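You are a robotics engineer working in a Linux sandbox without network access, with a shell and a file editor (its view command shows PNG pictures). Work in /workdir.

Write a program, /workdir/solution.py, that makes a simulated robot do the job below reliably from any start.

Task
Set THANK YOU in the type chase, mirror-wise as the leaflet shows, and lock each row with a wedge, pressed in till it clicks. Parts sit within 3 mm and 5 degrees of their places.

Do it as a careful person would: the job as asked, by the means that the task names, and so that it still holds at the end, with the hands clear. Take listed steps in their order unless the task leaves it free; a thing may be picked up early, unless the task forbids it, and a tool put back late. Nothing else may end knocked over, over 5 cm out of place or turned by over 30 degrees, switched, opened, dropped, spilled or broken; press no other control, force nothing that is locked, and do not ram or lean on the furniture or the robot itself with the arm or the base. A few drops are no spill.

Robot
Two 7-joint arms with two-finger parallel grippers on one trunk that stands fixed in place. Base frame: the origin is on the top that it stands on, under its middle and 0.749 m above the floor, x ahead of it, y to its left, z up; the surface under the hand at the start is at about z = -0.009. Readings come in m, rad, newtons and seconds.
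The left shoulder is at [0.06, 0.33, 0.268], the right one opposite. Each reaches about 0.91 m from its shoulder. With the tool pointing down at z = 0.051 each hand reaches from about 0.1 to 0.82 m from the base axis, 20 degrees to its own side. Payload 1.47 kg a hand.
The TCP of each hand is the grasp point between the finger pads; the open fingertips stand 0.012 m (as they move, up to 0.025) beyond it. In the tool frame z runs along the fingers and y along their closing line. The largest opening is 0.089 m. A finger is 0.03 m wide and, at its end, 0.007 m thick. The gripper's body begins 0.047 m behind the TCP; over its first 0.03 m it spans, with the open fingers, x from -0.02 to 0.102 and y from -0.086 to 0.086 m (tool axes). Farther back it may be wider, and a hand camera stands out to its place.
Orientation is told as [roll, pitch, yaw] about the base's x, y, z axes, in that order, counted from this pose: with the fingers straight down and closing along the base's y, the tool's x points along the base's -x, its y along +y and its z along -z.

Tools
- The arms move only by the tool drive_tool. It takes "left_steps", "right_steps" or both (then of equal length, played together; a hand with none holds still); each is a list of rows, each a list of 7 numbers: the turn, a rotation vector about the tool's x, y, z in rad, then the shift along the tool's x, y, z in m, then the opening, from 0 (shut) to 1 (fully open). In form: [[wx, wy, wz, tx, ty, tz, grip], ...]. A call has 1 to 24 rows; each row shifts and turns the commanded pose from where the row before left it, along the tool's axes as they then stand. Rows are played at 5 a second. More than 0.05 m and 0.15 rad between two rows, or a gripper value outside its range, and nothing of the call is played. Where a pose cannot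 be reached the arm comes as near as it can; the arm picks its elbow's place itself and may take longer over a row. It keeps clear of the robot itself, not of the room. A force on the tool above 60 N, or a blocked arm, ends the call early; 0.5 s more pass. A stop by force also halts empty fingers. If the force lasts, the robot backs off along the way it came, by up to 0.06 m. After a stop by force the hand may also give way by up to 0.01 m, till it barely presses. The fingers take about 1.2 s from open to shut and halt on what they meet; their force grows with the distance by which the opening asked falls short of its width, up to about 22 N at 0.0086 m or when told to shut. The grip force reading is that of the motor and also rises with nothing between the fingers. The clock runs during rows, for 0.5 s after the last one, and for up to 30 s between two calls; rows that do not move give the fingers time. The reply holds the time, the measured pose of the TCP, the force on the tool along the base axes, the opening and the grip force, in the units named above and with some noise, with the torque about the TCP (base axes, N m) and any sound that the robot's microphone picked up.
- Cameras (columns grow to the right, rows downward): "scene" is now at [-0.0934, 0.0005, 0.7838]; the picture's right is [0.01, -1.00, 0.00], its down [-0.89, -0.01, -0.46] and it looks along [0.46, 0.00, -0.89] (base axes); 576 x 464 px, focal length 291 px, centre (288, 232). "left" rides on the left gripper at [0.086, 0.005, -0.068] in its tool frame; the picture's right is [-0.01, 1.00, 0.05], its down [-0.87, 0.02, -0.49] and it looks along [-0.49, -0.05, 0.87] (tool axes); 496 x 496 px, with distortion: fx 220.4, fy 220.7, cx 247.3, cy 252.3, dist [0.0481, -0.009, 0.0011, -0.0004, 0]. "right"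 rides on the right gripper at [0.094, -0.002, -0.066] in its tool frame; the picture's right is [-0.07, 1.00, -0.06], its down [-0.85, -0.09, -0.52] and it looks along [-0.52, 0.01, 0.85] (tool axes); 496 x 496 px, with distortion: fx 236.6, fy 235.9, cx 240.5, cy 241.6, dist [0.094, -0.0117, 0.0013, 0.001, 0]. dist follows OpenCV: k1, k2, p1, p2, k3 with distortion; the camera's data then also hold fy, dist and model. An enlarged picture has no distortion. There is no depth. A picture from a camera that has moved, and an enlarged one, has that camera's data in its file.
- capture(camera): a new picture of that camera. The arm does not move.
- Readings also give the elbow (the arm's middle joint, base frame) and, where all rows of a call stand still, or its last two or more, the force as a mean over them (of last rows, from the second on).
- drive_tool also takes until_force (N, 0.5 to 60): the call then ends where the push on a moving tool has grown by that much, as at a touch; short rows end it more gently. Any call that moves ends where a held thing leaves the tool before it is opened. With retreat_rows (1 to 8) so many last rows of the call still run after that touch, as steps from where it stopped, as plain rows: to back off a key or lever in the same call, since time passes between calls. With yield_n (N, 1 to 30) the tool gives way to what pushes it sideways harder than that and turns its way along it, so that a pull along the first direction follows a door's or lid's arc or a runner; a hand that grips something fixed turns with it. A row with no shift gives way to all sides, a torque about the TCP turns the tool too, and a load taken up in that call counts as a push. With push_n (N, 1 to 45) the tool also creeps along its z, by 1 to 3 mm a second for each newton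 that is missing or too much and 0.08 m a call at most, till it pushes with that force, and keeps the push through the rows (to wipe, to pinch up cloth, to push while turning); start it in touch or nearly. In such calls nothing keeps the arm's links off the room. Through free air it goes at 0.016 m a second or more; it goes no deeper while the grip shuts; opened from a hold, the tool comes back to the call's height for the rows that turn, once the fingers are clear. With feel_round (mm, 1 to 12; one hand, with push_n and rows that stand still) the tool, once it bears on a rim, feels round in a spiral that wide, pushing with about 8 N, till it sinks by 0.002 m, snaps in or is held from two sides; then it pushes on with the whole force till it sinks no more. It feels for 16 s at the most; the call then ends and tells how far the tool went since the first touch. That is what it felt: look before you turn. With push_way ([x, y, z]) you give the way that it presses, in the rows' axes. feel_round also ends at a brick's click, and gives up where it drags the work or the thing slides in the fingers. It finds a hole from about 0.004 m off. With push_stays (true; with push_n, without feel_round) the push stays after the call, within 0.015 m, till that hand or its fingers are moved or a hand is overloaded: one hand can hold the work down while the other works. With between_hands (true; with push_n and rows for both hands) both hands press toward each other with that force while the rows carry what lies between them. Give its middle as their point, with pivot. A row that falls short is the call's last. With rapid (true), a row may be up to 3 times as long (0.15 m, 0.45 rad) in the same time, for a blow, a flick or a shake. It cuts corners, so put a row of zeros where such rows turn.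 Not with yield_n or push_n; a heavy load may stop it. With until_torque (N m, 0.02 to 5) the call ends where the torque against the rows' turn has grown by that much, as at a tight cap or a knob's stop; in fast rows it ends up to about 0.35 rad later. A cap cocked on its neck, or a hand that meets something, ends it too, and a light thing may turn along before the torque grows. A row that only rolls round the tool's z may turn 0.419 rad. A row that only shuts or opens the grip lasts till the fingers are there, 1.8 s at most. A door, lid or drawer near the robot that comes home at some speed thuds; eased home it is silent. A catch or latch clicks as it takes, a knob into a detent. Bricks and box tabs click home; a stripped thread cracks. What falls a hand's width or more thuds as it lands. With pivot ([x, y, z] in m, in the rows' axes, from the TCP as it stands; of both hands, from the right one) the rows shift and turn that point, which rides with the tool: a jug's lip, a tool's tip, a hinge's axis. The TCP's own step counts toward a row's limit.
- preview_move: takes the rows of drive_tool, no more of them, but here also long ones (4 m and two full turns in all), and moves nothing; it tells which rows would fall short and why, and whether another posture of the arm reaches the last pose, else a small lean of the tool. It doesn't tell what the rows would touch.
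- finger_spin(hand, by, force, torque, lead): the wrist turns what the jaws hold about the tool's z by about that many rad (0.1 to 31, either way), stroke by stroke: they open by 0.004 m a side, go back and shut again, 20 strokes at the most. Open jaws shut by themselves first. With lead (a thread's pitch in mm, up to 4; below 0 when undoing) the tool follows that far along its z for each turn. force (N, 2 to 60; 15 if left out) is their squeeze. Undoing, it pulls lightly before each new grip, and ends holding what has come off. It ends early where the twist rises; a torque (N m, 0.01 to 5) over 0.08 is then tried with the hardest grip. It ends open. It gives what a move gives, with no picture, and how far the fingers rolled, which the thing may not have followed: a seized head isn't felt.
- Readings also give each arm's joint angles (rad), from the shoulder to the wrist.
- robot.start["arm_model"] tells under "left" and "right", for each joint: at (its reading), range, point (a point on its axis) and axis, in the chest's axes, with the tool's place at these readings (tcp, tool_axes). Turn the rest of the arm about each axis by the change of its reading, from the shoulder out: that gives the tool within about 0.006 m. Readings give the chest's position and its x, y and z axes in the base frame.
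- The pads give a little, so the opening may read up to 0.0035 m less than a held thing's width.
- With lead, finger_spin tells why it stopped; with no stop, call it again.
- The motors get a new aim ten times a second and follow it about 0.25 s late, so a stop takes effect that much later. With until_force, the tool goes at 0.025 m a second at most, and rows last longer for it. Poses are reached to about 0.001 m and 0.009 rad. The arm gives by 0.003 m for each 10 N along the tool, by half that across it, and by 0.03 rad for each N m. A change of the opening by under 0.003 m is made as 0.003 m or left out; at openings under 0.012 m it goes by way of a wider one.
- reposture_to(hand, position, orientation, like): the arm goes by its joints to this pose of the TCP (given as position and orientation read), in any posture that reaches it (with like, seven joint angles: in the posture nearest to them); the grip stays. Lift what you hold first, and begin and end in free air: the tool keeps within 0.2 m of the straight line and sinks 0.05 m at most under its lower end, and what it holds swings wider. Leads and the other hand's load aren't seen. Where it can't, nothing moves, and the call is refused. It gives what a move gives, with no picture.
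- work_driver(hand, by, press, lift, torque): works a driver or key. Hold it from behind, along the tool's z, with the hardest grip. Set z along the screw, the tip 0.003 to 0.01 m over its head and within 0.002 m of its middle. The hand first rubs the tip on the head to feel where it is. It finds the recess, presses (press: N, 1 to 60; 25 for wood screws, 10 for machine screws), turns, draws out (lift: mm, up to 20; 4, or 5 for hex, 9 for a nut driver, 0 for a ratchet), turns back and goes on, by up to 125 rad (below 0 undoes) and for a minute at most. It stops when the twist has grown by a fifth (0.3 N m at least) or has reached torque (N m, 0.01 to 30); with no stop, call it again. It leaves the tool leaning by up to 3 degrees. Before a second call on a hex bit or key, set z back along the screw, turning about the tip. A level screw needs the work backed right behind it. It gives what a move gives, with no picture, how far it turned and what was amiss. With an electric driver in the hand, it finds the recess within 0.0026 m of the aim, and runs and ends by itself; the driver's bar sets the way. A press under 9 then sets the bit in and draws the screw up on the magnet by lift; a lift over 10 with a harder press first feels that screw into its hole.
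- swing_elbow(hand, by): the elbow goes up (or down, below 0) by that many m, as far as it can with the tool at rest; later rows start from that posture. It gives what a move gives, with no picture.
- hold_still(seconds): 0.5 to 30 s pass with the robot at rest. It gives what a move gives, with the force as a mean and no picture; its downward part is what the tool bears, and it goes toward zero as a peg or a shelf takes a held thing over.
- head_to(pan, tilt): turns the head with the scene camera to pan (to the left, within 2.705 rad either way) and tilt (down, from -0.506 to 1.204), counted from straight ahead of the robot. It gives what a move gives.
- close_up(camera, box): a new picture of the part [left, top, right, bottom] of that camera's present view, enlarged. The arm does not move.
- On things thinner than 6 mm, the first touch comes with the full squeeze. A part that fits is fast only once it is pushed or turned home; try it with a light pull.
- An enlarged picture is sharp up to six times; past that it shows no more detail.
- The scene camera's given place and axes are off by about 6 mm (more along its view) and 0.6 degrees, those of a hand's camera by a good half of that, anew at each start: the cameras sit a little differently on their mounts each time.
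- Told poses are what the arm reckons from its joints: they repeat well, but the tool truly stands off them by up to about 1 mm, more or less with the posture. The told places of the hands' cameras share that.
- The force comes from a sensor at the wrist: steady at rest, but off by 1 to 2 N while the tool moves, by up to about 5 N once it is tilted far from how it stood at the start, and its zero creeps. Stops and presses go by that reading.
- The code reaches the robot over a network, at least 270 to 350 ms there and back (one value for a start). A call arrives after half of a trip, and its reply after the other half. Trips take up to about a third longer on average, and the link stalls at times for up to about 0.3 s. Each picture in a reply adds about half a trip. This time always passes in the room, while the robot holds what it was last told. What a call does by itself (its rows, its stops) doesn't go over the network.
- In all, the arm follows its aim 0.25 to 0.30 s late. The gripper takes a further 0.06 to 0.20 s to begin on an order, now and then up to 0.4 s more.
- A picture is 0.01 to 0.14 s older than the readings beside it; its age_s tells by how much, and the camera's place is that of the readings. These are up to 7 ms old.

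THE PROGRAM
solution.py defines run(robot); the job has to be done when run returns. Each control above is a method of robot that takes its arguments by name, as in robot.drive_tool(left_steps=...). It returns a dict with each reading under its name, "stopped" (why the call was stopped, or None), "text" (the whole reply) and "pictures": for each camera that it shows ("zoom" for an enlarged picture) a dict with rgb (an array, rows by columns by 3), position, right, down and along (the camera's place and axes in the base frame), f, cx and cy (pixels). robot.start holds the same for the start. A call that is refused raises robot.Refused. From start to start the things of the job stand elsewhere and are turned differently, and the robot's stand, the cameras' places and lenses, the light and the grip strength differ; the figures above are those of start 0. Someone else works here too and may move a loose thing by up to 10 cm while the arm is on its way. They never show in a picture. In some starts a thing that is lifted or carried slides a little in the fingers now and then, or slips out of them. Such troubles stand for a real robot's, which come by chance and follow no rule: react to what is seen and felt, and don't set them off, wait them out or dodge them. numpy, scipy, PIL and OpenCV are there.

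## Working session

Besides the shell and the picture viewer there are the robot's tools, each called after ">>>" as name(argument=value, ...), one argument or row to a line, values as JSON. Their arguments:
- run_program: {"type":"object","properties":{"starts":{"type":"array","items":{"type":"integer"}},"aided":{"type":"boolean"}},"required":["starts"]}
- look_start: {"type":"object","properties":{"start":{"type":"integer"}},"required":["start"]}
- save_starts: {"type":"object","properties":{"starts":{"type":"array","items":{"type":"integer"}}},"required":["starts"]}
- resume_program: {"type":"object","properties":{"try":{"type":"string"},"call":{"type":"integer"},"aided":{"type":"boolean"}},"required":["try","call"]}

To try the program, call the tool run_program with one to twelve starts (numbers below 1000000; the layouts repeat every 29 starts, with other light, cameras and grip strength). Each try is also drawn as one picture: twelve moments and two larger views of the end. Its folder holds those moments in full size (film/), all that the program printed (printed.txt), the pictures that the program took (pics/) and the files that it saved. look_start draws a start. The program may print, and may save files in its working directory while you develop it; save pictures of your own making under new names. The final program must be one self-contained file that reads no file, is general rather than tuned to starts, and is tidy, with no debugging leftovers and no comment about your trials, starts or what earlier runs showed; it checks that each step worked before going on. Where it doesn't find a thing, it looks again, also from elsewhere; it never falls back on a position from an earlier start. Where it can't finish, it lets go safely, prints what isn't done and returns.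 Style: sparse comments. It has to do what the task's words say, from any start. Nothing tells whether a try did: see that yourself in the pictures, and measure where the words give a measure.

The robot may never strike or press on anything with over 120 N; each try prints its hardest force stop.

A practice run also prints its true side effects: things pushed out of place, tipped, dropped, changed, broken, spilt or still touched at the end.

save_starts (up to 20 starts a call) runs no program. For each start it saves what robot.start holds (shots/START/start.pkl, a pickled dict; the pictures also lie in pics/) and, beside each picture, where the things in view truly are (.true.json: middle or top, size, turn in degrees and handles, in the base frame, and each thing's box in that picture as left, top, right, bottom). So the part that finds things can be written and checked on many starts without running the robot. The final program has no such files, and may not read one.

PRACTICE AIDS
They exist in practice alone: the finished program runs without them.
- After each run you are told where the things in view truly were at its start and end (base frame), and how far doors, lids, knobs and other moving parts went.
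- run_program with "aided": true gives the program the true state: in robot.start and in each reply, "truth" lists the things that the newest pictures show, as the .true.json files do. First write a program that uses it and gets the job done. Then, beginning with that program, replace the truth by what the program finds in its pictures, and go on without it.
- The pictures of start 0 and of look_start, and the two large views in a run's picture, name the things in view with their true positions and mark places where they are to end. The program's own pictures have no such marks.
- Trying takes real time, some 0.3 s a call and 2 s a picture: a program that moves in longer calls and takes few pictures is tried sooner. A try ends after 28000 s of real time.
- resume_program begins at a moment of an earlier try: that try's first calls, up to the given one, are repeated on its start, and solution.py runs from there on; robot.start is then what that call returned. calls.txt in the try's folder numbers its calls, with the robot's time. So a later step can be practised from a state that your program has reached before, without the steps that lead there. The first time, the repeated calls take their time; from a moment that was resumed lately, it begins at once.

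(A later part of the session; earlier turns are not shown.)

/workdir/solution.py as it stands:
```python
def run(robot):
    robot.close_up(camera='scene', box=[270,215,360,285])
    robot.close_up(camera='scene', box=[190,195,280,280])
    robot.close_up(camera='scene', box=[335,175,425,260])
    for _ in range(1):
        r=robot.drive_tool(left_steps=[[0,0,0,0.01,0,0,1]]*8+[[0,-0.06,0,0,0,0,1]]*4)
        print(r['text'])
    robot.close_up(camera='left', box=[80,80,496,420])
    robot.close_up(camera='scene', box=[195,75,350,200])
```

```bash
cd /workdir && ls -R runs/003_start0; cat runs/003_start0/calls.txt; cat runs/003_start0/pics/*zoom*.json; python3 - <<'E'
import json,pickle
for i in range(21):
    t=json.load(open(f'/workdir/shots/{i}/pics/000_scene.true.json'))['things']
    d=pickle.load(open(f'/workdir/shots/{i}/start.pkl','rb'))
    print(i,d['left_position'],d['right_position'],d['head pan, tilt'],d['pictures']['scene']['f'])
    for x in t:
        if 'size' not in x: print('   ',x)
        elif 'chase' in x['name'] or ('block' in x['name'] and (x['tilt']>0 or x['foot_top_z'][0]<-0.005)) or 'wedge' in x['name']: print('   ',x['name'],x['centre'],x['size'],x['yaw'],x['tilt'],x['foot_top_z'])
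E
```

```text
runs/003_start0:
calls.txt
film
film.png
pics
printed.txt
solution.py

runs/003_start0/film:
00_0s.png
01_0s.png
02_0s.png
03_5s.png
04_5s.png
05_5s.png
06_5s.png
07_5s.png
08_5s.png
09_6s.png
10_6s.png
11_6s.png

runs/003_start0/pics:
000_left.json
000_left.png
000_right.json
000_right.png
000_scene.json
000_scene.png
001_zoom.json
001_zoom.png
002_zoom.json
002_zoom.png
003_zoom.json
003_zoom.png
005_zoom.json
005_zoom.png
007_zoom.json
007_zoom.png
1 0.2 s close_up
2 0.7 s close_up
3 1.2 s close_up
4 4.7 s drive_tool
5 5.0 s close_up
6 5.6 s close_up
{"position": [-0.0934, 0.0004, 0.7838], "right": [0.0073, -1.0, 0.0], "down": [-0.8854, -0.0065, -0.4648], "along": [0.4648, 0.0034, -0.8854], "f": 1861.8, "cx": 115.2, "cy": 116.8, "age_s": 0.047}{"position": [-0.0934, 0.0004, 0.7838], "right": [0.0073, -1.0, 0.0], "down": [-0.8854, -0.0064, -0.4648], "along": [0.4648, 0.0034, -0.8854], "f": 1588.0, "cx": 577.3, "cy": 202.0, "age_s": 0.025}{"position": [-0.0934, 0.0004, 0.7838], "right": [0.0073, -1.0, 0.0], "down": [-0.8854, -0.0064, -0.4648], "along": [0.4648, 0.0034, -0.8854], "f": 1588.0, "cx": -214.2, "cy": 311.2, "age_s": 0.023}{"position": [0.3274, 0.0414, 0.3753], "right": [0.0244, 0.9986, -0.0487], "down": [0.7274, 0.0158, 0.6861], "along": [0.6859, -0.0521, -0.7259], "f": 272.1, "cx": 201.5, "cy": 251.0, "age_s": 0.021}{"position": [-0.0934, 0.0004, 0.7838], "right": [0.0073, -1.0, 0.0], "down": [-0.8854, -0.0064, -0.4648], "along": [0.4648, 0.0034, -0.8854], "f": 1079.8, "cx": 345.5, "cy": 582.8, "age_s": 0.032}0 [0.5078, 0.036, 0.3298] [0.4828, -0.3683, 0.2534] [0.007, 1.087] 290.9
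    type chase [0.273, -0.077, -0.001] [0.211, 0.132, 0.017] -88.0 0 [-0.009, 0.008]
    locking wedge [0.292, 0.165, 0.006] [0.014, 0.035, 0.021] 109.0 90 [-0.001, 0.014]
    locking wedge [0.293, -0.3, 0.006] [0.014, 0.035, 0.021] -173.0 90 [-0.001, 0.014]
1 [0.4135, 0.4894, 0.2808] [0.4587, 0.0633, 0.2595] [0.049, 1.147] 270.0
    type chase [0.255, 0.046, 0.0] [0.214, 0.134, 0.017] 133.0 0 [-0.008, 0.009]
    letter t block [0.212, -0.078, 0.008] [0.027, 0.036, 0.024] -121.0 19 [-0.008, 0.024]
    letter k block [0.32, -0.105, 0.009] [0.032, 0.036, 0.024] -30.0 14 [-0.008, 0.026]
    locking wedge [0.257, 0.194, -0.001] [0.015, 0.036, 0.021] -104.0 90 [-0.008, 0.007]
    locking wedge [0.161, -0.277, -0.001] [0.015, 0.036, 0.021] 75.0 90 [-0.008, 0.007]
    {'name': 'yellow star t-shirt', 'centre': [0.444, 0.502, 0.028], 'corners': [[0.333, 0.452, 0.0], [0.375, 0.413, 0.0], [0.569, 0.527, 0.004], [0.506, 0.59, -0.002]], 'top_z': 0.107, 'own_corners': [[0.434, 0.424, -0.002], [0.439, 0.496, -0.002], [0.55, 0.532, -0.003], [0.358, 0.463, -0.003]], 'lies_open': 0.2, 'neck': [0.482, 0.58, 0.001], 'box': [119, 145, 174, 199]}
2 [0.4453, 0.1258, 0.2406] [0.5351, -0.3237, 0.2347] [-0.106, 1.114] 244.7
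    type chase [0.263, -0.031, 0.0] [0.213, 0.134, 0.017] -11.0 0 [-0.008, 0.008]
    letter t block [0.188, -0.168, 0.008] [0.027, 0.036, 0.024] 22.0 25 [-0.009, 0.025]
    locking wedge [0.233, 0.266, 0.007] [0.015, 0.036, 0.021] 161.0 90 [0.0, 0.014]
    locking wedge [0.336, -0.187, 0.007] [0.015, 0.036, 0.021] 87.0 90 [0.0, 0.014]
    {'name': 'yellow star t-shirt', 'centre': [0.438, 0.459, 0.027], 'corners': [[0.334, 0.395, -0.001], [0.38, 0.362, -0.001], [0.558, 0.499, 0.004], [0.479, 0.556, -0.003]], 'top_z': 0.107, 'own_corners': [[0.437, 0.38, -0.003], [0.433, 0.453, -0.003], [0.539, 0.502, -0.003], [0.357, 0.41, -0.003]], 'lies_open': 0.2, 'neck': [0.466, 0.542, 0.001], 'box': [109, 180, 163, 230]}
3 [0.3858, 0.0665, 0.3193] [0.381, -0.2626, 0.3383] [-0.049, 1.086] 215.5
    type chase [0.249, -0.043, 0.006] [0.205, 0.128, 0.016] -11.0 0 [-0.002, 0.014]
    letter y block [0.489, 0.146, 0.015] [0.034, 0.034, 0.023] 157.0 23 [-0.002, 0.033]
    locking wedge [0.296, 0.143, 0.014] [0.014, 0.034, 0.02] -107.0 90 [0.007, 0.021]
    locking wedge [0.328, -0.213, 0.014] [0.014, 0.034, 0.02] -106.0 90 [0.007, 0.021]
4 [0.4616, 0.1632, 0.2839] [0.4087, -0.218, 0.284] [-0.202, 1.129] 227.6
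    type chase [0.289, -0.031, 0.003] [0.206, 0.129, 0.016] -95.0 0 [-0.005, 0.011]
    letter n block [0.358, 0.105, 0.011] [0.029, 0.034, 0.024] -36.0 13 [-0.006, 0.027]
    letter k block [0.365, -0.175, 0.012] [0.031, 0.034, 0.024] 51.0 18 [-0.006, 0.03]
    letter y block [0.272, 0.135, 0.011] [0.034, 0.034, 0.024] -141.0 13 [-0.006, 0.028]
    locking wedge [0.292, 0.265, 0.009] [0.014, 0.034, 0.02] 113.0 90 [0.002, 0.016]
    locking wedge [0.332, -0.361, 0.006] [0.014, 0.034, 0.02] -75.0 90 [-0.005, 0.017]
    {'name': 'yellow star t-shirt', 'centre': [0.478, 0.434, 0.03], 'corners': [[0.368, 0.381, 0.002], [0.411, 0.343, 0.002], [0.602, 0.461, 0.006], [0.529, 0.526, 0.0]], 'top_z': 0.109, 'own_corners': [[0.469, 0.356, 0.0], [0.473, 0.428, 0.0], [0.583, 0.467, -0.001], [0.393, 0.393, -0.001]], 'lies_open': 0.21, 'neck': [0.514, 0.513, 0.003], 'box': [117, 186, 168, 233]}
5 [0.4209, 0.1932, 0.2405] [0.3534, -0.1684, 0.3208] [-0.182, 0.901] 255.0
    type chase [0.373, -0.052, 0.002] [0.206, 0.13, 0.016] -159.0 0 [-0.006, 0.01]
    letter t block [0.271, -0.178, 0.007] [0.026, 0.034, 0.024] 98.0 90 [-0.006, 0.02]
    letter a block [0.486, -0.156, 0.006] [0.032, 0.034, 0.024] 10.0 0 [-0.006, 0.018]
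    locking wedge [0.264, 0.268, 0.009] [0.014, 0.034, 0.02] 87.0 90 [0.002, 0.016]
    locking wedge [0.285, -0.274, 0.009] [0.014, 0.034, 0.02] -113.0 90 [0.002, 0.016]
    {'name': 'yellow star t-shirt', 'centre': [0.346, 0.442, 0.03], 'corners': [[0.263, 0.353, 0.002], [0.316, 0.333, 0.002], [0.453, 0.511, 0.006], [0.361, 0.546, 0.0]], 'top_z': 0.109, 'own_corners': [[0.366, 0.365, 0.0], [0.344, 0.434, 0.0], [0.433, 0.509, -0.001], [0.282, 0.373, -0.001]], 'lies_open': 0.2, 'neck': [0.353, 0.529, 0.003], 'box': [88, 274, 155, 333]}
6 [0.4422, 0.1364, 0.2789] [0.3592, -0.1557, 0.3406] [-0.185, 1.091] 246.5
    type chase [0.338, -0.058, 0.004] [0.208, 0.131, 0.016] 93.0 0 [-0.004, 0.012]
    letter a block [0.194, -0.168, 0.012] [0.033, 0.035, 0.024] -169.0 17 [-0.004, 0.028]
    locking wedge [0.269, 0.12, 0.011] [0.014, 0.035, 0.02] -48.0 90 [0.004, 0.018]
    locking wedge [0.281, -0.245, 0.011] [0.014, 0.035, 0.02] -32.0 90 [0.004, 0.018]
    {'name': 'yellow star t-shirt', 'centre': [0.357, 0.455, 0.032], 'corners': [[0.26, 0.381, 0.003], [0.31, 0.352, 0.004], [0.473, 0.506, 0.008], [0.408, 0.552, 0.031]], 'top_z': 0.111, 'own_corners': [[0.365, 0.376, 0.001], [0.354, 0.448, 0.001], [0.454, 0.507, 0.001], [0.282, 0.398, 0.001]], 'lies_open': 0.2, 'neck': [0.377, 0.539, 0.005], 'box': [100, 216, 155, 268]}
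7 [0.5317, -0.0263, 0.2417] [0.4606, -0.3873, 0.2579] [-0.243, 1.1] 277.8
    type chase [0.298, -0.075, 0.005] [0.198, 0.124, 0.016] -171.0 0 [-0.003, 0.012]
    letter o block [0.303, -0.218, 0.013] [0.024, 0.033, 0.023] -46.0 17 [-0.003, 0.03]
    locking wedge [0.345, 0.213, 0.012] [0.014, 0.033, 0.019] 60.0 90 [0.005, 0.019]
    locking wedge [0.383, -0.376, 0.012] [0.014, 0.033, 0.019] -62.0 90 [0.005, 0.019]
8 [0.463, 0.0127, 0.287] [0.4799, -0.4463, 0.3011] [-0.26, 1.089] 292.9
    type chase [0.267, -0.154, 0.004] [0.217, 0.136, 0.017] 0.0 0 [-0.005, 0.012]
    letter y block [0.508, 0.15, 0.012] [0.036, 0.036, 0.025] -143.0 17 [-0.005, 0.029]
    locking wedge [0.41, 0.139, 0.01] [0.015, 0.036, 0.021] 161.0 90 [0.003, 0.018]
    locking wedge [0.249, -0.274, 0.01] [0.015, 0.036, 0.021] 148.0 90 [0.003, 0.018]
    {'name': 'yellow star t-shirt', 'centre': [0.509, 0.308, 0.031], 'corners': [[0.399, 0.255, 0.003], [0.442, 0.217, 0.003], [0.632, 0.335, 0.007], [0.568, 0.396, 0.001]], 'top_z': 0.11, 'own_corners': [[0.5, 0.229, 0.001], [0.504, 0.302, 0.001], [0.614, 0.34, 0.0], [0.424, 0.267, 0.0]], 'lies_open': 0.2, 'neck': [0.545, 0.387, 0.004], 'box': [105, 175, 163, 230]}
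9 [0.4428, 0.1358, 0.2524] [0.3526, -0.1692, 0.3267] [0.148, 1.122] 220.0
    type chase [0.332, 0.015, 0.001] [0.193, 0.121, 0.015] -88.0 0 [-0.006, 0.009]
    letter n block [0.197, 0.12, 0.005] [0.028, 0.032, 0.022] 111.0 0 [-0.006, 0.016]
    locking wedge [0.338, 0.153, 0.009] [0.013, 0.032, 0.019] -111.0 90 [0.002, 0.016]
    locking wedge [0.324, -0.134, 0.009] [0.013, 0.032, 0.019] 94.0 90 [0.002, 0.016]
    {'name': 'yellow star t-shirt', 'centre': [0.329, 0.494, 0.03], 'corners': [[0.245, 0.406, 0.002], [0.298, 0.385, 0.002], [0.435, 0.563, 0.006], [0.344, 0.599, 0.0]], 'top_z': 0.109, 'own_corners': [[0.348, 0.418, -0.001], [0.327, 0.487, -0.001], [0.416, 0.562, -0.001], [0.264, 0.426, -0.001]], 'lies_open': 0.2, 'neck': [0.335, 0.581, 0.003], 'box': [155, 180, 203, 223]}
10 [0.3837, 0.0775, 0.3037] [0.4229, -0.3024, 0.2776] [0.075, 1.115] 293.8
    type chase [0.232, -0.001, 0.007] [0.209, 0.131, 0.016] -94.0 0 [-0.001, 0.015]
    locking wedge [0.262, 0.288, 0.014] [0.014, 0.035, 0.02] 145.0 90 [0.006, 0.021]
    locking wedge [0.333, 0.29, 0.014] [0.014, 0.035, 0.02] 94.0 90 [0.006, 0.021]
11 [0.4251, 0.1822, 0.3041] [0.3745, -0.1144, 0.3209] [-0.04, 1.101] 253.5
    type chase [0.274, -0.01, 0.004] [0.2, 0.125, 0.016] 173.0 0 [-0.003, 0.012]
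    locking wedge [0.244, 0.203, 0.011] [0.014, 0.033, 0.02] 65.0 90 [0.005, 0.018]
    locking wedge [0.43, -0.285, 0.011] [0.014, 0.033, 0.02] 1.0 90 [0.005, 0.018]
    {'name': 'yellow star t-shirt', 'centre': [0.399, 0.469, 0.032], 'corners': [[0.301, 0.397, 0.004], [0.35, 0.367, 0.004], [0.516, 0.518, 0.009], [0.433, 0.569, 0.002]], 'top_z': 0.112, 'own_corners': [[0.405, 0.39, 0.002], [0.396, 0.462, 0.002], [0.497, 0.519, 0.002], [0.323, 0.413, 0.002]], 'lies_open': 0.2, 'neck': [0.421, 0.553, 0.006], 'box': [116, 181, 173, 232]}
12 [0.3904, -0.0336, 0.2979] [0.3708, -0.5253, 0.3501] [-0.175, 1.072] 219.1
    type chase [0.297, -0.124, 0.008] [0.215, 0.135, 0.017] 116.0 0 [0.0, 0.017]
    locking wedge [0.484, -0.016, 0.013] [0.015, 0.036, 0.021] -19.0 94 [0.0, 0.026]
    locking wedge [0.203, -0.295, 0.015] [0.015, 0.036, 0.021] 47.0 90 [0.008, 0.022]
13 [0.4635, -0.008, 0.3104] [0.3948, -0.3833, 0.3423] [-0.239, 1.15] 237.0
    type chase [0.183, -0.101, 0.0] [0.204, 0.128, 0.016] 0.0 0 [-0.008, 0.008]
    letter t block [0.403, -0.196, 0.004] [0.026, 0.034, 0.023] -38.0 0 [-0.008, 0.016]
    letter a block [0.31, -0.406, 0.01] [0.032, 0.034, 0.023] -165.0 18 [-0.008, 0.027]
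    locking wedge [0.327, 0.236, 0.008] [0.014, 0.034, 0.02] 84.0 90 [0.001, 0.015]
    locking wedge [0.301, -0.224, 0.007] [0.014, 0.034, 0.02] 91.0 95 [-0.008, 0.022]
14 [0.3844, 0.0747, 0.2974] [0.4136, -0.3421, 0.2638] [-0.115, 1.136] 237.1
    type chase [0.301, -0.047, 0.003] [0.205, 0.129, 0.016] 177.0 0 [-0.005, 0.011]
    letter h block [0.191, 0.103, 0.013] [0.028, 0.034, 0.023] -12.0 21 [-0.005, 0.031]
    locking wedge [0.177, 0.235, 0.01] [0.014, 0.034, 0.02] -154.0 90 [0.003, 0.017]
    locking wedge [0.262, -0.297, 0.01] [0.014, 0.034, 0.02] -70.0 90 [0.003, 0.017]
    {'name': 'yellow star t-shirt', 'centre': [0.387, 0.436, 0.031], 'corners': [[0.284, 0.369, 0.003], [0.332, 0.337, 0.003], [0.506, 0.478, 0.007], [0.435, 0.532, 0.001]], 'top_z': 0.11, 'own_corners': [[0.388, 0.356, 0.001], [0.383, 0.429, 0.001], [0.487, 0.48, 0.0], [0.307, 0.384, 0.0]], 'lies_open': 0.2, 'neck': [0.413, 0.518, 0.004], 'box': [126, 187, 177, 237]}
15 [0.4358, 0.2254, 0.2477] [0.378, -0.1041, 0.33] [0.04, 1.108] 273.8
    type chase [0.333, -0.032, 0.0] [0.19, 0.119, 0.015] -12.0 0 [-0.007, 0.008]
    letter t block [0.278, -0.174, 0.008] [0.024, 0.032, 0.022] -158.0 16 [-0.008, 0.023]
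    letter a block [0.406, -0.362, 0.007] [0.03, 0.032, 0.022] -96.0 17 [-0.008, 0.022]
    locking wedge [0.159, 0.166, -0.001] [0.013, 0.032, 0.019] 7.0 90 [-0.007, 0.006]
    locking wedge [0.39, -0.326, 0.007] [0.013, 0.032, 0.019] 8.0 90 [0.0, 0.013]
    {'name': 'yellow star t-shirt', 'centre': [0.345, 0.451, 0.028], 'corners': [[0.253, 0.37, 0.0], [0.305, 0.345, 0.0], [0.457, 0.51, 0.004], [0.379, 0.552, -0.002]], 'top_z': 0.107, 'own_corners': [[0.357, 0.372, -0.002], [0.342, 0.443, -0.002], [0.438, 0.51, -0.003], [0.274, 0.388, -0.003]], 'lies_open': 0.21, 'neck': [0.359, 0.536, 0.001], 'box': [123, 185, 180, 241]}
16 [0.5455, 0.019, 0.293] [0.431, -0.4131, 0.3274] [-0.126, 1.052] 290.2
    type chase [0.328, -0.118, -0.001] [0.21, 0.132, 0.016] 13.0 0 [-0.009, 0.007]
    locking wedge [0.326, 0.224, 0.006] [0.014, 0.035, 0.021] 106.0 90 [-0.002, 0.013]
    locking wedge [0.244, -0.248, 0.003] [0.014, 0.035, 0.021] -126.0 93 [-0.009, 0.015]
17 [0.3756, 0.112, 0.3044] [0.401, -0.2318, 0.3351] [0.014, 1.042] 297.0
    type chase [0.381, 0.018, 0.001] [0.216, 0.136, 0.017] -92.0 0 [-0.008, 0.009]
    locking wedge [0.23, 0.138, 0.008] [0.015, 0.036, 0.021] -114.0 90 [0.001, 0.016]
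    locking wedge [0.41, -0.223, 0.008] [0.015, 0.036, 0.021] 92.0 90 [0.001, 0.016]
18 [0.3885, 0.0505, 0.3225] [0.393, -0.2987, 0.289] [-0.18, 1.115] 275.6
    type chase [0.264, -0.084, 0.001] [0.221, 0.138, 0.017] 179.0 0 [-0.008, 0.01]
    letter k block [0.384, -0.245, 0.005] [0.033, 0.037, 0.025] -78.0 0 [-0.008, 0.018]
    locking wedge [0.203, 0.147, 0.008] [0.015, 0.037, 0.022] -135.0 90 [0.001, 0.016]
    locking wedge [0.261, -0.33, 0.008] [0.015, 0.037, 0.022] 154.0 90 [0.001, 0.016]
    {'name': 'yellow star t-shirt', 'centre': [0.405, 0.375, 0.028], 'corners': [[0.303, 0.309, 0.0], [0.35, 0.276, 0.0], [0.525, 0.416, 0.004], [0.445, 0.472, -0.002]], 'top_z': 0.107, 'own_corners': [[0.406, 0.295, -0.002], [0.401, 0.368, -0.003], [0.506, 0.419, -0.003], [0.326, 0.324, -0.003]], 'lies_open': 0.2, 'neck': [0.432, 0.457, 0.001], 'box': [105, 192, 168, 249]}
19 [0.4009, 0.2317, 0.3067] [0.3808, -0.0915, 0.3091] [-0.11, 1.03] 276.4
    type chase [0.377, -0.062, 0.0] [0.201, 0.126, 0.016] 177.0 0 [-0.008, 0.008]
    letter t block [0.428, -0.37, 0.008] [0.026, 0.034, 0.023] -52.0 14 [-0.008, 0.024]
    letter a block [0.321, -0.372, 0.009] [0.032, 0.034, 0.023] -172.0 21 [-0.008, 0.026]
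    locking wedge [0.301, 0.213, 0.007] [0.014, 0.034, 0.02] 137.0 90 [0.0, 0.014]
    locking wedge [0.299, -0.225, 0.007] [0.014, 0.034, 0.02] 48.0 90 [0.0, 0.014]
    {'name': 'yellow star t-shirt', 'centre': [0.481, 0.433, 0.028], 'corners': [[0.379, 0.367, 0.0], [0.425, 0.336, 0.003], [0.6, 0.477, 0.004], [0.54, 0.525, 0.029]], 'top_z': 0.107, 'own_corners': [[0.483, 0.354, -0.003], [0.477, 0.427, -0.003], [0.581, 0.479, -0.003], [0.402, 0.382, -0.003]], 'lies_open': 0.2, 'neck': [0.506, 0.516, 0.001], 'box': [106, 196, 161, 247]}
20 [0.4621, 0.0223, 0.3372] [0.3669, -0.3737, 0.317] [-0.4, 1.115] 223.0
    type chase [0.268, -0.083, 0.001] [0.208, 0.131, 0.016] -24.0 0 [-0.007, 0.01]
    locking wedge [0.252, 0.082, 0.008] [0.014, 0.035, 0.02] 166.0 90 [0.001, 0.016]
    locking wedge [0.158, -0.233, 0.0] [0.014, 0.035, 0.02] -162.0 90 [-0.007, 0.008]
```

View /workdir/runs/003_start0/film.png

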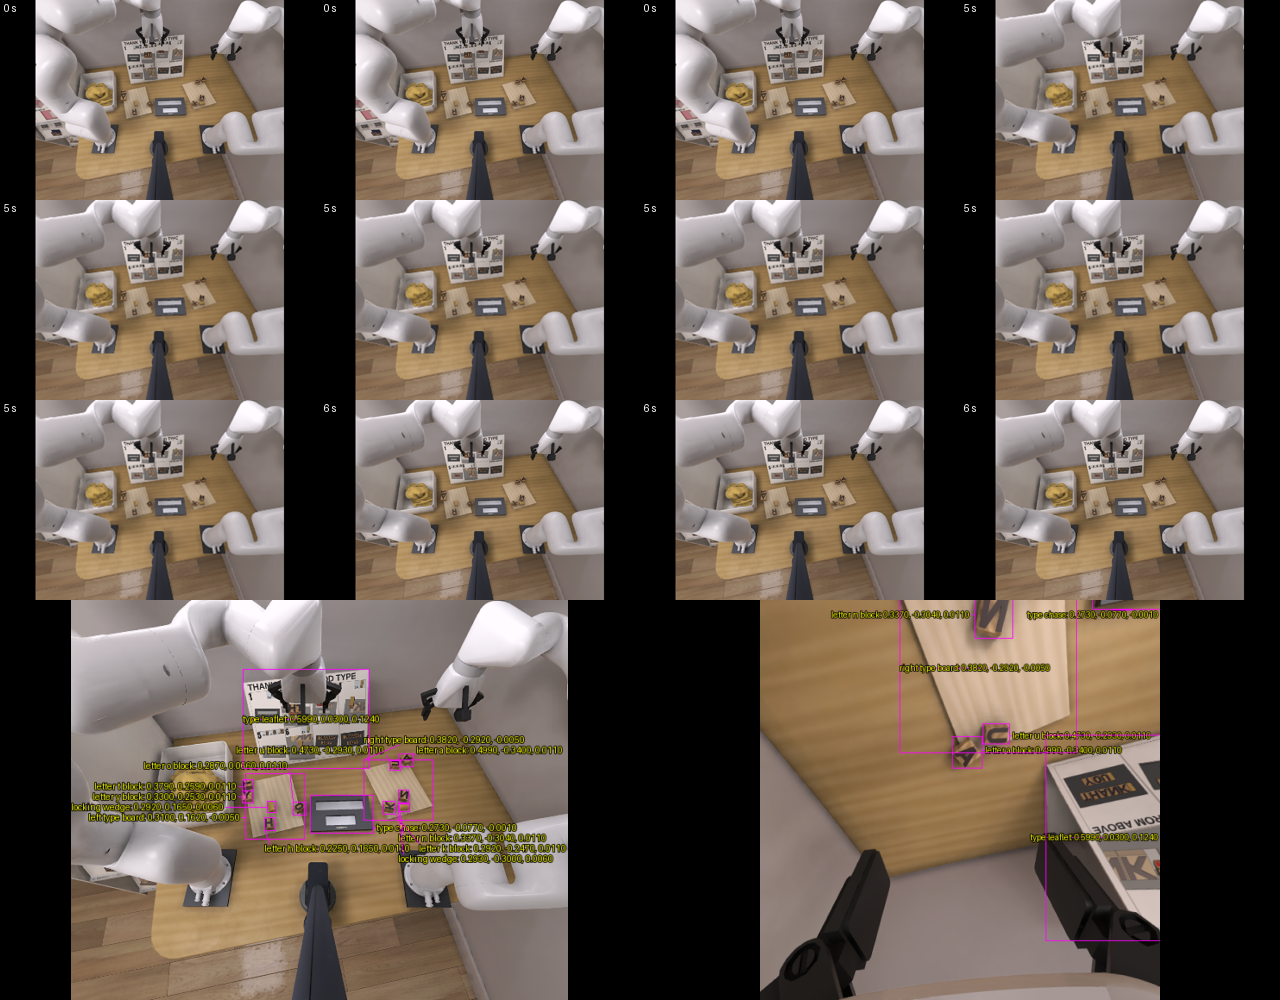

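```bash
cd /workdir && cat > mont.py <<'E'
import sys,cv2,numpy as np
def mont(ims,cols,out,size=None):
    if size: ims=[cv2.resize(i,None,fx=size/max(i.shape[:2]),fy=size/max(i.shape[:2]),interpolation=cv2.INTER_AREA if size<max(i.shape[:2]) else cv2.INTER_CUBIC) for i in ims]
    h=max(i.shape[0] for i in ims);w=max(i.shape[1] for i in ims)
    rows=(len(ims)+cols-1)//cols
    M=np.zeros((h*rows,w*cols,3),np.uint8)
    for k,i in enumerate(ims):
        if i.ndim==2:i=cv2.cvtColor(i,cv2.COLOR_GRAY2BGR)
        M[k//cols*h:k//cols*h+i.shape[0],k%cols*w:k%cols*w+i.shape[1]]=i
    cv2.imwrite(out,M)
if __name__=='__main__':
    mont([cv2.imread(f) for f in sys.argv[4:]],int(sys.argv[2]),sys.argv[1],int(sys.argv[3]))
E
python3 mont.py /tmp/m.png 3 0 runs/003_start0/pics/*zoom.png; file runs/003_start0/pics/*zoom.png 2>/dev/null; python3 -c "
import cv2,glob
for f in sorted(glob.glob('runs/003_start0/*/*.png')): print(f,cv2.imread(f).shape)"
```

```text
runs/003_start0/film/00_0s.png (400, 640, 3)
runs/003_start0/film/01_0s.png (400, 640, 3)
runs/003_start0/film/02_0s.png (400, 640, 3)
runs/003_start0/film/03_5s.png (400, 640, 3)
runs/003_start0/film/04_5s.png (400, 640, 3)
runs/003_start0/film/05_5s.png (400, 640, 3)
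runs/003_start0/film/06_5s.png (400, 640, 3)
runs/003_start0/film/07_5s.png (400, 640, 3)
runs/003_start0/film/08_5s.png (400, 640, 3)
runs/003_start0/film/09_6s.png (400, 640, 3)
runs/003_start0/film/10_6s.png (400, 640, 3)
runs/003_start0/film/11_6s.png (400, 640, 3)
runs/003_start0/pics/000_left.png (496, 496, 3)
runs/003_start0/pics/000_right.png (496, 496, 3)
runs/003_start0/pics/000_scene.png (464, 576, 3)
runs/003_start0/pics/001_zoom.png (464, 576, 3)
runs/003_start0/pics/002_zoom.png (464, 576, 3)
runs/003_start0/pics/003_zoom.png (464, 576, 3)
runs/003_start0/pics/005_zoom.png (496, 496, 3)
runs/003_start0/pics/007_zoom.png (464, 576, 3)
```

View /tmp/m.png

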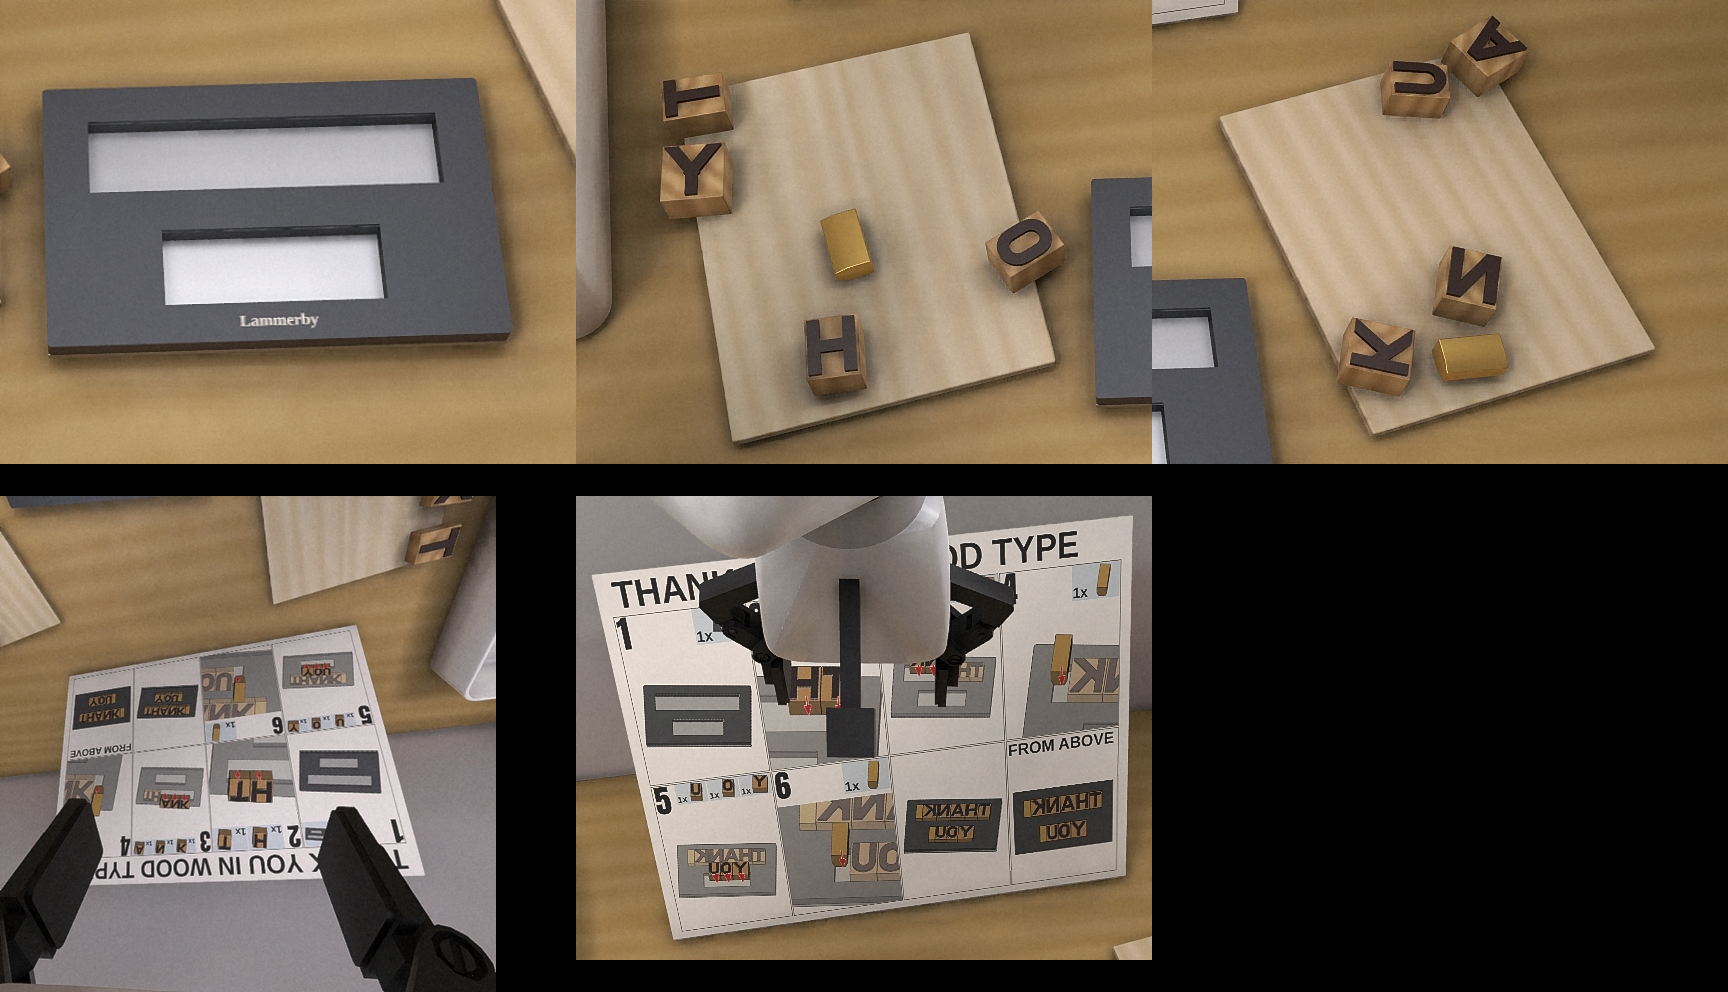

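```bash
cd /workdir && cat > base.py <<'E'
import numpy as np, cv2
from scipy.spatial.transform import Rotation as Rot
R0=np.diag([-1.,1,-1])
def Rz(a): return Rot.from_euler('z',a).as_matrix()
def pose(r,h): return np.array(r[h+'_position']), Rot.from_euler('xyz',r[h+'_orientation']).as_matrix()@R0
def rows(p,R,q,S,g,step=0.04,turn=0.14):
    w=Rot.from_matrix(R.T@S).as_rotvec()
    n=int(max(1,np.ceil(np.linalg.norm(q-p)/step),np.ceil(np.linalg.norm(w)/turn)))
    out=[]
    for i in range(n):
        Ri=R@Rot.from_rotvec(w*i/n).as_matrix()
        out.append([*map(float,w/n),*map(float,Ri.T@(q-p)/n),g])
    return out
class B:
    def __init__(s,robot): s.robot=robot; s.r=robot.start
    def go(s,h,q,S,g=1,**k):
        p,R=pose(s.r,h); rs=rows(p,R,np.array(q),S,g)
        for i in range(0,len(rs),24):
            s.r=s.robot.drive_tool(**{h+'_steps':rs[i:i+24]},**k)
        p,R=pose(s.r,h)
        print(h,'err',np.round((p-q)*1000,1),np.round(Rot.from_matrix(R.T@S).as_rotvec(),4),s.r['stopped'],list(s.r['pictures']),s.r[h+'_joint angles'])
def proj(c,P):
    d=np.array(P)-c['position']; x=d@c['right']/(d@c['along']); y=d@c['down']/(d@c['along'])
    if 'dist' in c:
        k1,k2,p1,p2,k3=c['dist']; r2=x*x+y*y; a=1+k1*r2+k2*r2*r2+k3*r2**3
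        x,y=x*a+2*p1*x*y+p2*(r2+2*x*x),y*a+p1*(r2+2*y*y)+2*p2*x*y
    return np.stack([c['cx']+c['f']*x,c['cy']+c.get('fy',c['f'])*y],-1)
E
cat base.py > solution.py; cat >> solution.py <<'E'
def run(robot):
    b=B(robot)
    print(robot.start['truth'])
    b.go('left',[0.38,0.3,0.3],R0)
    for j in range(2):
        for i in range(2):
            robot.close_up(camera='scene', box=[200+i*72,90+j*50,275+i*72,150+j*50])
    W=np.array([0.292,0.165,0.006])
    for yaw in (19,109,-71):
        S=Rz(np.radians(yaw))@R0
        b.go('left',W+[0,0,0.06],S)
        r=robot.capture(camera='left'); u=proj(r['pictures']['left'],W)
        r=robot.close_up(camera='left',box=[int(u[0]-45),int(u[1]-45),int(u[0]+45),int(u[1]+45)])
    print(r['text']); print(r.keys()); print(r['truth'])
    b.go('left',[0.3,0.165,0.15],R0)
    b.go('left',[0.3,-0.02,0.15],R0)
    W=np.array([0.296,0.0,0.0])
    for yaw in (0,90):
        S=Rz(np.radians(yaw))@R0
        b.go('left',W+[0,0,0.06],S)
        r=robot.capture(camera='left'); u=proj(r['pictures']['left'],W)
        r=robot.close_up(camera='left',box=[int(u[0]-55),int(u[1]-55),int(u[0]+55),int(u[1]+55)])
    print(b.r['text'])
E
```

```text
(no output)
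```

>>> run_program(
  starts=[0],
  aided=true,
)

```text
start 0: the program ran to its end; ended at 27 s after 22 calls; force stops 0; side effects: none; picture: runs/004_start0/film.png
truly, at the start (base frame, m): type chase middle [0.273, -0.077, -0.001], turned -88.0 degrees; letter t block middle [0.379, 0.259, 0.011], turned 12.0 degrees; letter h block middle [0.225, 0.165, 0.011], turned 98.0 degrees; letter a block middle [0.499, -0.34, 0.011], turned 35.0 degrees; letter n block middle [0.337, -0.304, 0.011], turned 75.0 degrees; letter k block middle [0.292, -0.247, 0.011], turned 167.0 degrees; letter y block middle [0.33, 0.253, 0.011], turned -84.0 degrees; letter o block middle [0.287, 0.066, 0.011], turned 35.0 degrees; letter u block middle [0.473, -0.293, 0.011], turned -4.0 degrees; locking wedge middle [0.292, 0.165, 0.006], turned 109.0 degrees; locking wedge middle [0.293, -0.3, 0.006], turned -173.0 degrees; type leaflet middle [0.599, 0.03, 0.124], turned -79.0 degrees; right type board middle [0.382, -0.292, -0.005], turned -72.0 degrees; left type board middle [0.31, 0.162, -0.005], turned -74.0 degrees
truly, at the end (base frame, m): type chase middle [0.273, -0.077, -0.001], turned -88.0 degrees; letter t block middle [0.379, 0.259, 0.011], turned 12.0 degrees; letter h block middle [0.225, 0.165, 0.011], turned 98.0 degrees; letter a block middle [0.499, -0.34, 0.011], turned 35.0 degrees; letter n block middle [0.337, -0.304, 0.011], turned 75.0 degrees; letter k block middle [0.292, -0.247, 0.011], turned 167.0 degrees; letter y block middle [0.33, 0.253, 0.011], turned -84.0 degrees; letter o block middle [0.287, 0.066, 0.011], turned 35.0 degrees; letter u block middle [0.473, -0.293, 0.011], turned -4.0 degrees; locking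 wedge middle [0.292, 0.165, 0.006], turned 109.0 degrees; locking wedge middle [0.293, -0.3, 0.006], turned -173.0 degrees; left type board middle [0.31, 0.162, -0.005], turned -74.0 degrees; right type board middle [0.382, -0.292, -0.005], turned -72.0 degrees; type leaflet middle [0.599, 0.03, 0.124], turned -79.0 degrees; yellow star t-shirt middle [0.359, 0.431, 0.027], its own corners (two of the hem, then the upper outer ends) [[0.377, 0.354, -0.004], [0.356, 0.423, -0.004], [0.446, 0.497, -0.004], [0.293, 0.363, -0.004]], the middle of its top edge [0.366, 0.518, 0.0], 20% lying open; shirt basket middle [0.368, 0.43, 0.032], turned 10.0 degrees
 [-0.001, 0.014]}, {'name': 'locking wedge', 'centre': [0.293, -0.3, 0.006], 'size': [0.014, 0.035, 0.021], 'yaw': -173.0, 'tilt': 90, 'foot_top_z': [-0.001, 0.014]}, {'name': 'left type board', 'centre': [0.31, 0.162, -0.005], 'size': [0.175, 0.221, 0.008], 'yaw': -74.0, 'tilt': 0, 'foot_top_z': [-0.009, -0.001]}, {'name': 'yellow star t-shirt', 'centre': [0.359, 0.431, 0.027], 'corners': [[0.274, 0.343, -0.002], [0.327, 0.322, -0.001], [0.466, 0.499, 0.003], [0.375, 0.535, -0.004]], 'top_z': 0.106, 'own_corners': [[0.377, 0.354, -0.004], [0.356, 0.423, -0.004], [0.446, 0.497, -0.004], [0.293, 0.363, -0.004]], 'lies_open': 0.2, 'neck': [0.366, 0.518, 0.0]}, {'name': 'shirt basket', 'centre': [0.368, 0.43, 0.032], 'size': [0.298, 0.23, 0.081], 'yaw': 10.0, 'tilt': 0, 'foot_top_z': [-0.009, 0.072]}, {'name': 'right type board', 'centre': [0.382, -0.292, -0.005], 'size': [0.175, 0.221, 0.008], 'yaw': -72.0, 'tilt': 0, 'foot_top_z': [-0.009, -0.001]}, {'name': 'type leaflet', 'centre': [0.599, 0.03, 0.124], 'size': [0.42, 0.193, 0.265], 'yaw': -79.0, 'tilt': 0, 'foot_top_z': [-0.009, 0.256]}]
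left err [ 0.1  0.6 -0.4] [-0.002  0.002 -0.   ] None [] [-0.55, -1.068, 1.047, 2.688, 0.899, 1.326, 2.993]
left err [ 1.000e-01  1.112e+02 -5.000e-01] [ 0.     0.    -0.004] None [] [-0.66, -1.241, 1.199, 2.515, 1.08, 1.51, 3.058]
left err [ 3.9 90.1 88.6] [-0.002 -0.    -0.004] None [] [-0.66, -1.239, 1.203, 2.515, 1.086, 1.506, 3.06]
left err [ 3.9 90.2 88.6] [-0.0016 -0.0016 -1.5748] None [] [-0.658, -1.239, 1.203, 2.515, 1.086, 1.506, 3.06]
clock: 26.2
left_position: [0.2999, 0.0902, 0.1486]
left_orientation: [-0.002, 0.0, -0.004]
left_force: [0.1, -0.1, 0.1]
left_moment: [0.01, 0.02, 0.0]
left_grip_width: 0.0888
left_grip_force: 0.0
left_joint angles: [-0.658, -1.239, 1.203, 2.515, 1.086, 1.506, 3.06]
left_elbow: [-0.1239, 0.1248, 0.3809]
left hand out of reach, approached as far as the arm can: row 1 (row 1: the arm would meet the robot's body; short by 0.011 m and 0.14 rad)
right_position: [0.4829, -0.368, 0.2533]
right_orientation: [-0.002, 0.0, -0.002]
right_force: [0.2, 0.0, -0.1]
right_moment: [0.01, 0.03, 0.0]
right_grip_width: 0.0888
right_grip_force: 0.1
right_joint angles: [1.562, -0.967, -1.185, 2.072, -0.869, 1.571, -2.527]
right_elbow: [0.1072, -0.5599, 0.451]
left joints allow a turn about the tool's z of: [6.283, 0.0]
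chest position: [-0.0, 0.0001, 0.2682]
chest axes: [[1.0, 0.0, 0.0], [0.0, 1.0, 0.0], [0.0, 0.0, 1.0]]
head pan, tilt: [0.007, 1.087]
```

```bash
cd /workdir && grep -v "^\[{" runs/004_start0/printed.txt | cut -c1-400 | head -40; ls runs/004_start0/pics; python3 mont.py /tmp/m.png 2 0 $(ls runs/004_start0/pics/*zoom.png | head -4);  python3 mont.py /tmp/m2.png 4 0 $(ls runs/004_start0/pics/*.png | tail -n +8 | head -8)
```

```text
left err [-0.4  0.7  0.1] [-0.004  0.     0.   ] None [] [0.061, -0.543, 0.023, 2.334, 0.014, 1.349, -3.065]
left err [-0.7  0.5 -0.4] [ 0.005   0.002  -0.0016] None [] [0.304, -0.319, 0.363, 2.889, 0.201, 0.565, -2.332]
left err [ 0.3 -0.2 -0.4] [ 0.003  -0.      0.0056] None [] [0.045, -0.36, 0.654, 2.875, 0.398, 0.595, -0.901]
left err [ 0.4 -0.4 -0.1] [ 0.002   0.     -0.0048] None [] [-0.461, -0.7, 1.232, 2.819, 0.937, 0.853, 1.845]
5.53 times; it has an f, cx and cy of its own
dict_keys(['stopped', 'text', '5.53 times; it has an f, cx and cy of its own', 'truth', 'pictures'])
left err [ 0.1  0.6 -0.4] [-0.002  0.002 -0.   ] None [] [-0.55, -1.068, 1.047, 2.688, 0.899, 1.326, 2.993]
left err [ 1.000e-01  1.112e+02 -5.000e-01] [ 0.     0.    -0.004] None [] [-0.66, -1.241, 1.199, 2.515, 1.08, 1.51, 3.058]
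left err [ 3.9 90.1 88.6] [-0.002 -0.    -0.004] None [] [-0.66, -1.239, 1.203, 2.515, 1.086, 1.506, 3.06]
left err [ 3.9 90.2 88.6] [-0.0016 -0.0016 -1.5748] None [] [-0.658, -1.239, 1.203, 2.515, 1.086, 1.506, 3.06]
clock: 26.2
left_position: [0.2999, 0.0902, 0.1486]
left_orientation: [-0.002, 0.0, -0.004]
left_force: [0.1, -0.1, 0.1]
left_moment: [0.01, 0.02, 0.0]
left_grip_width: 0.0888
left_grip_force: 0.0
left_joint angles: [-0.658, -1.239, 1.203, 2.515, 1.086, 1.506, 3.06]
left_elbow: [-0.1239, 0.1248, 0.3809]
left hand out of reach, approached as far as the arm can: row 1 (row 1: the arm would meet the robot's body; short by 0.011 m and 0.14 rad)
right_position: [0.4829, -0.368, 0.2533]
right_orientation: [-0.002, 0.0, -0.002]
right_force: [0.2, 0.0, -0.1]
right_moment: [0.01, 0.03, 0.0]
right_grip_width: 0.0888
right_grip_force: 0.1
right_joint angles: [1.562, -0.967, -1.185, 2.072, -0.869, 1.571, -2.527]
right_elbow: [0.1072, -0.5599, 0.451]
left joints allow a turn about the tool's z of: [6.283, 0.0]
chest position: [-0.0, 0.0001, 0.2682]
chest axes: [[1.0, 0.0, 0.0], [0.0, 1.0, 0.0], [0.0, 0.0, 1.0]]
head pan, tilt: [0.007, 1.087]
000_left.json
000_left.png
000_right.json
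000_right.png
000_scene.json
000_scene.png
002_zoom.json
002_zoom.png
003_zoom.json
003_zoom.png
004_zoom.json
004_zoom.png
005_zoom.json
005_zoom.png
008_left.json
008_left.png
009_zoom.json
009_zoom.png
011_left.json
011_left.png
012_zoom.json
012_zoom.png
016_left.json
016_left.png
017_zoom.json
017_zoom.png
022_left.json
022_left.png
023_zoom.json
023_zoom.png
025_left.json
025_left.png
026_zoom.json
026_zoom.png
```

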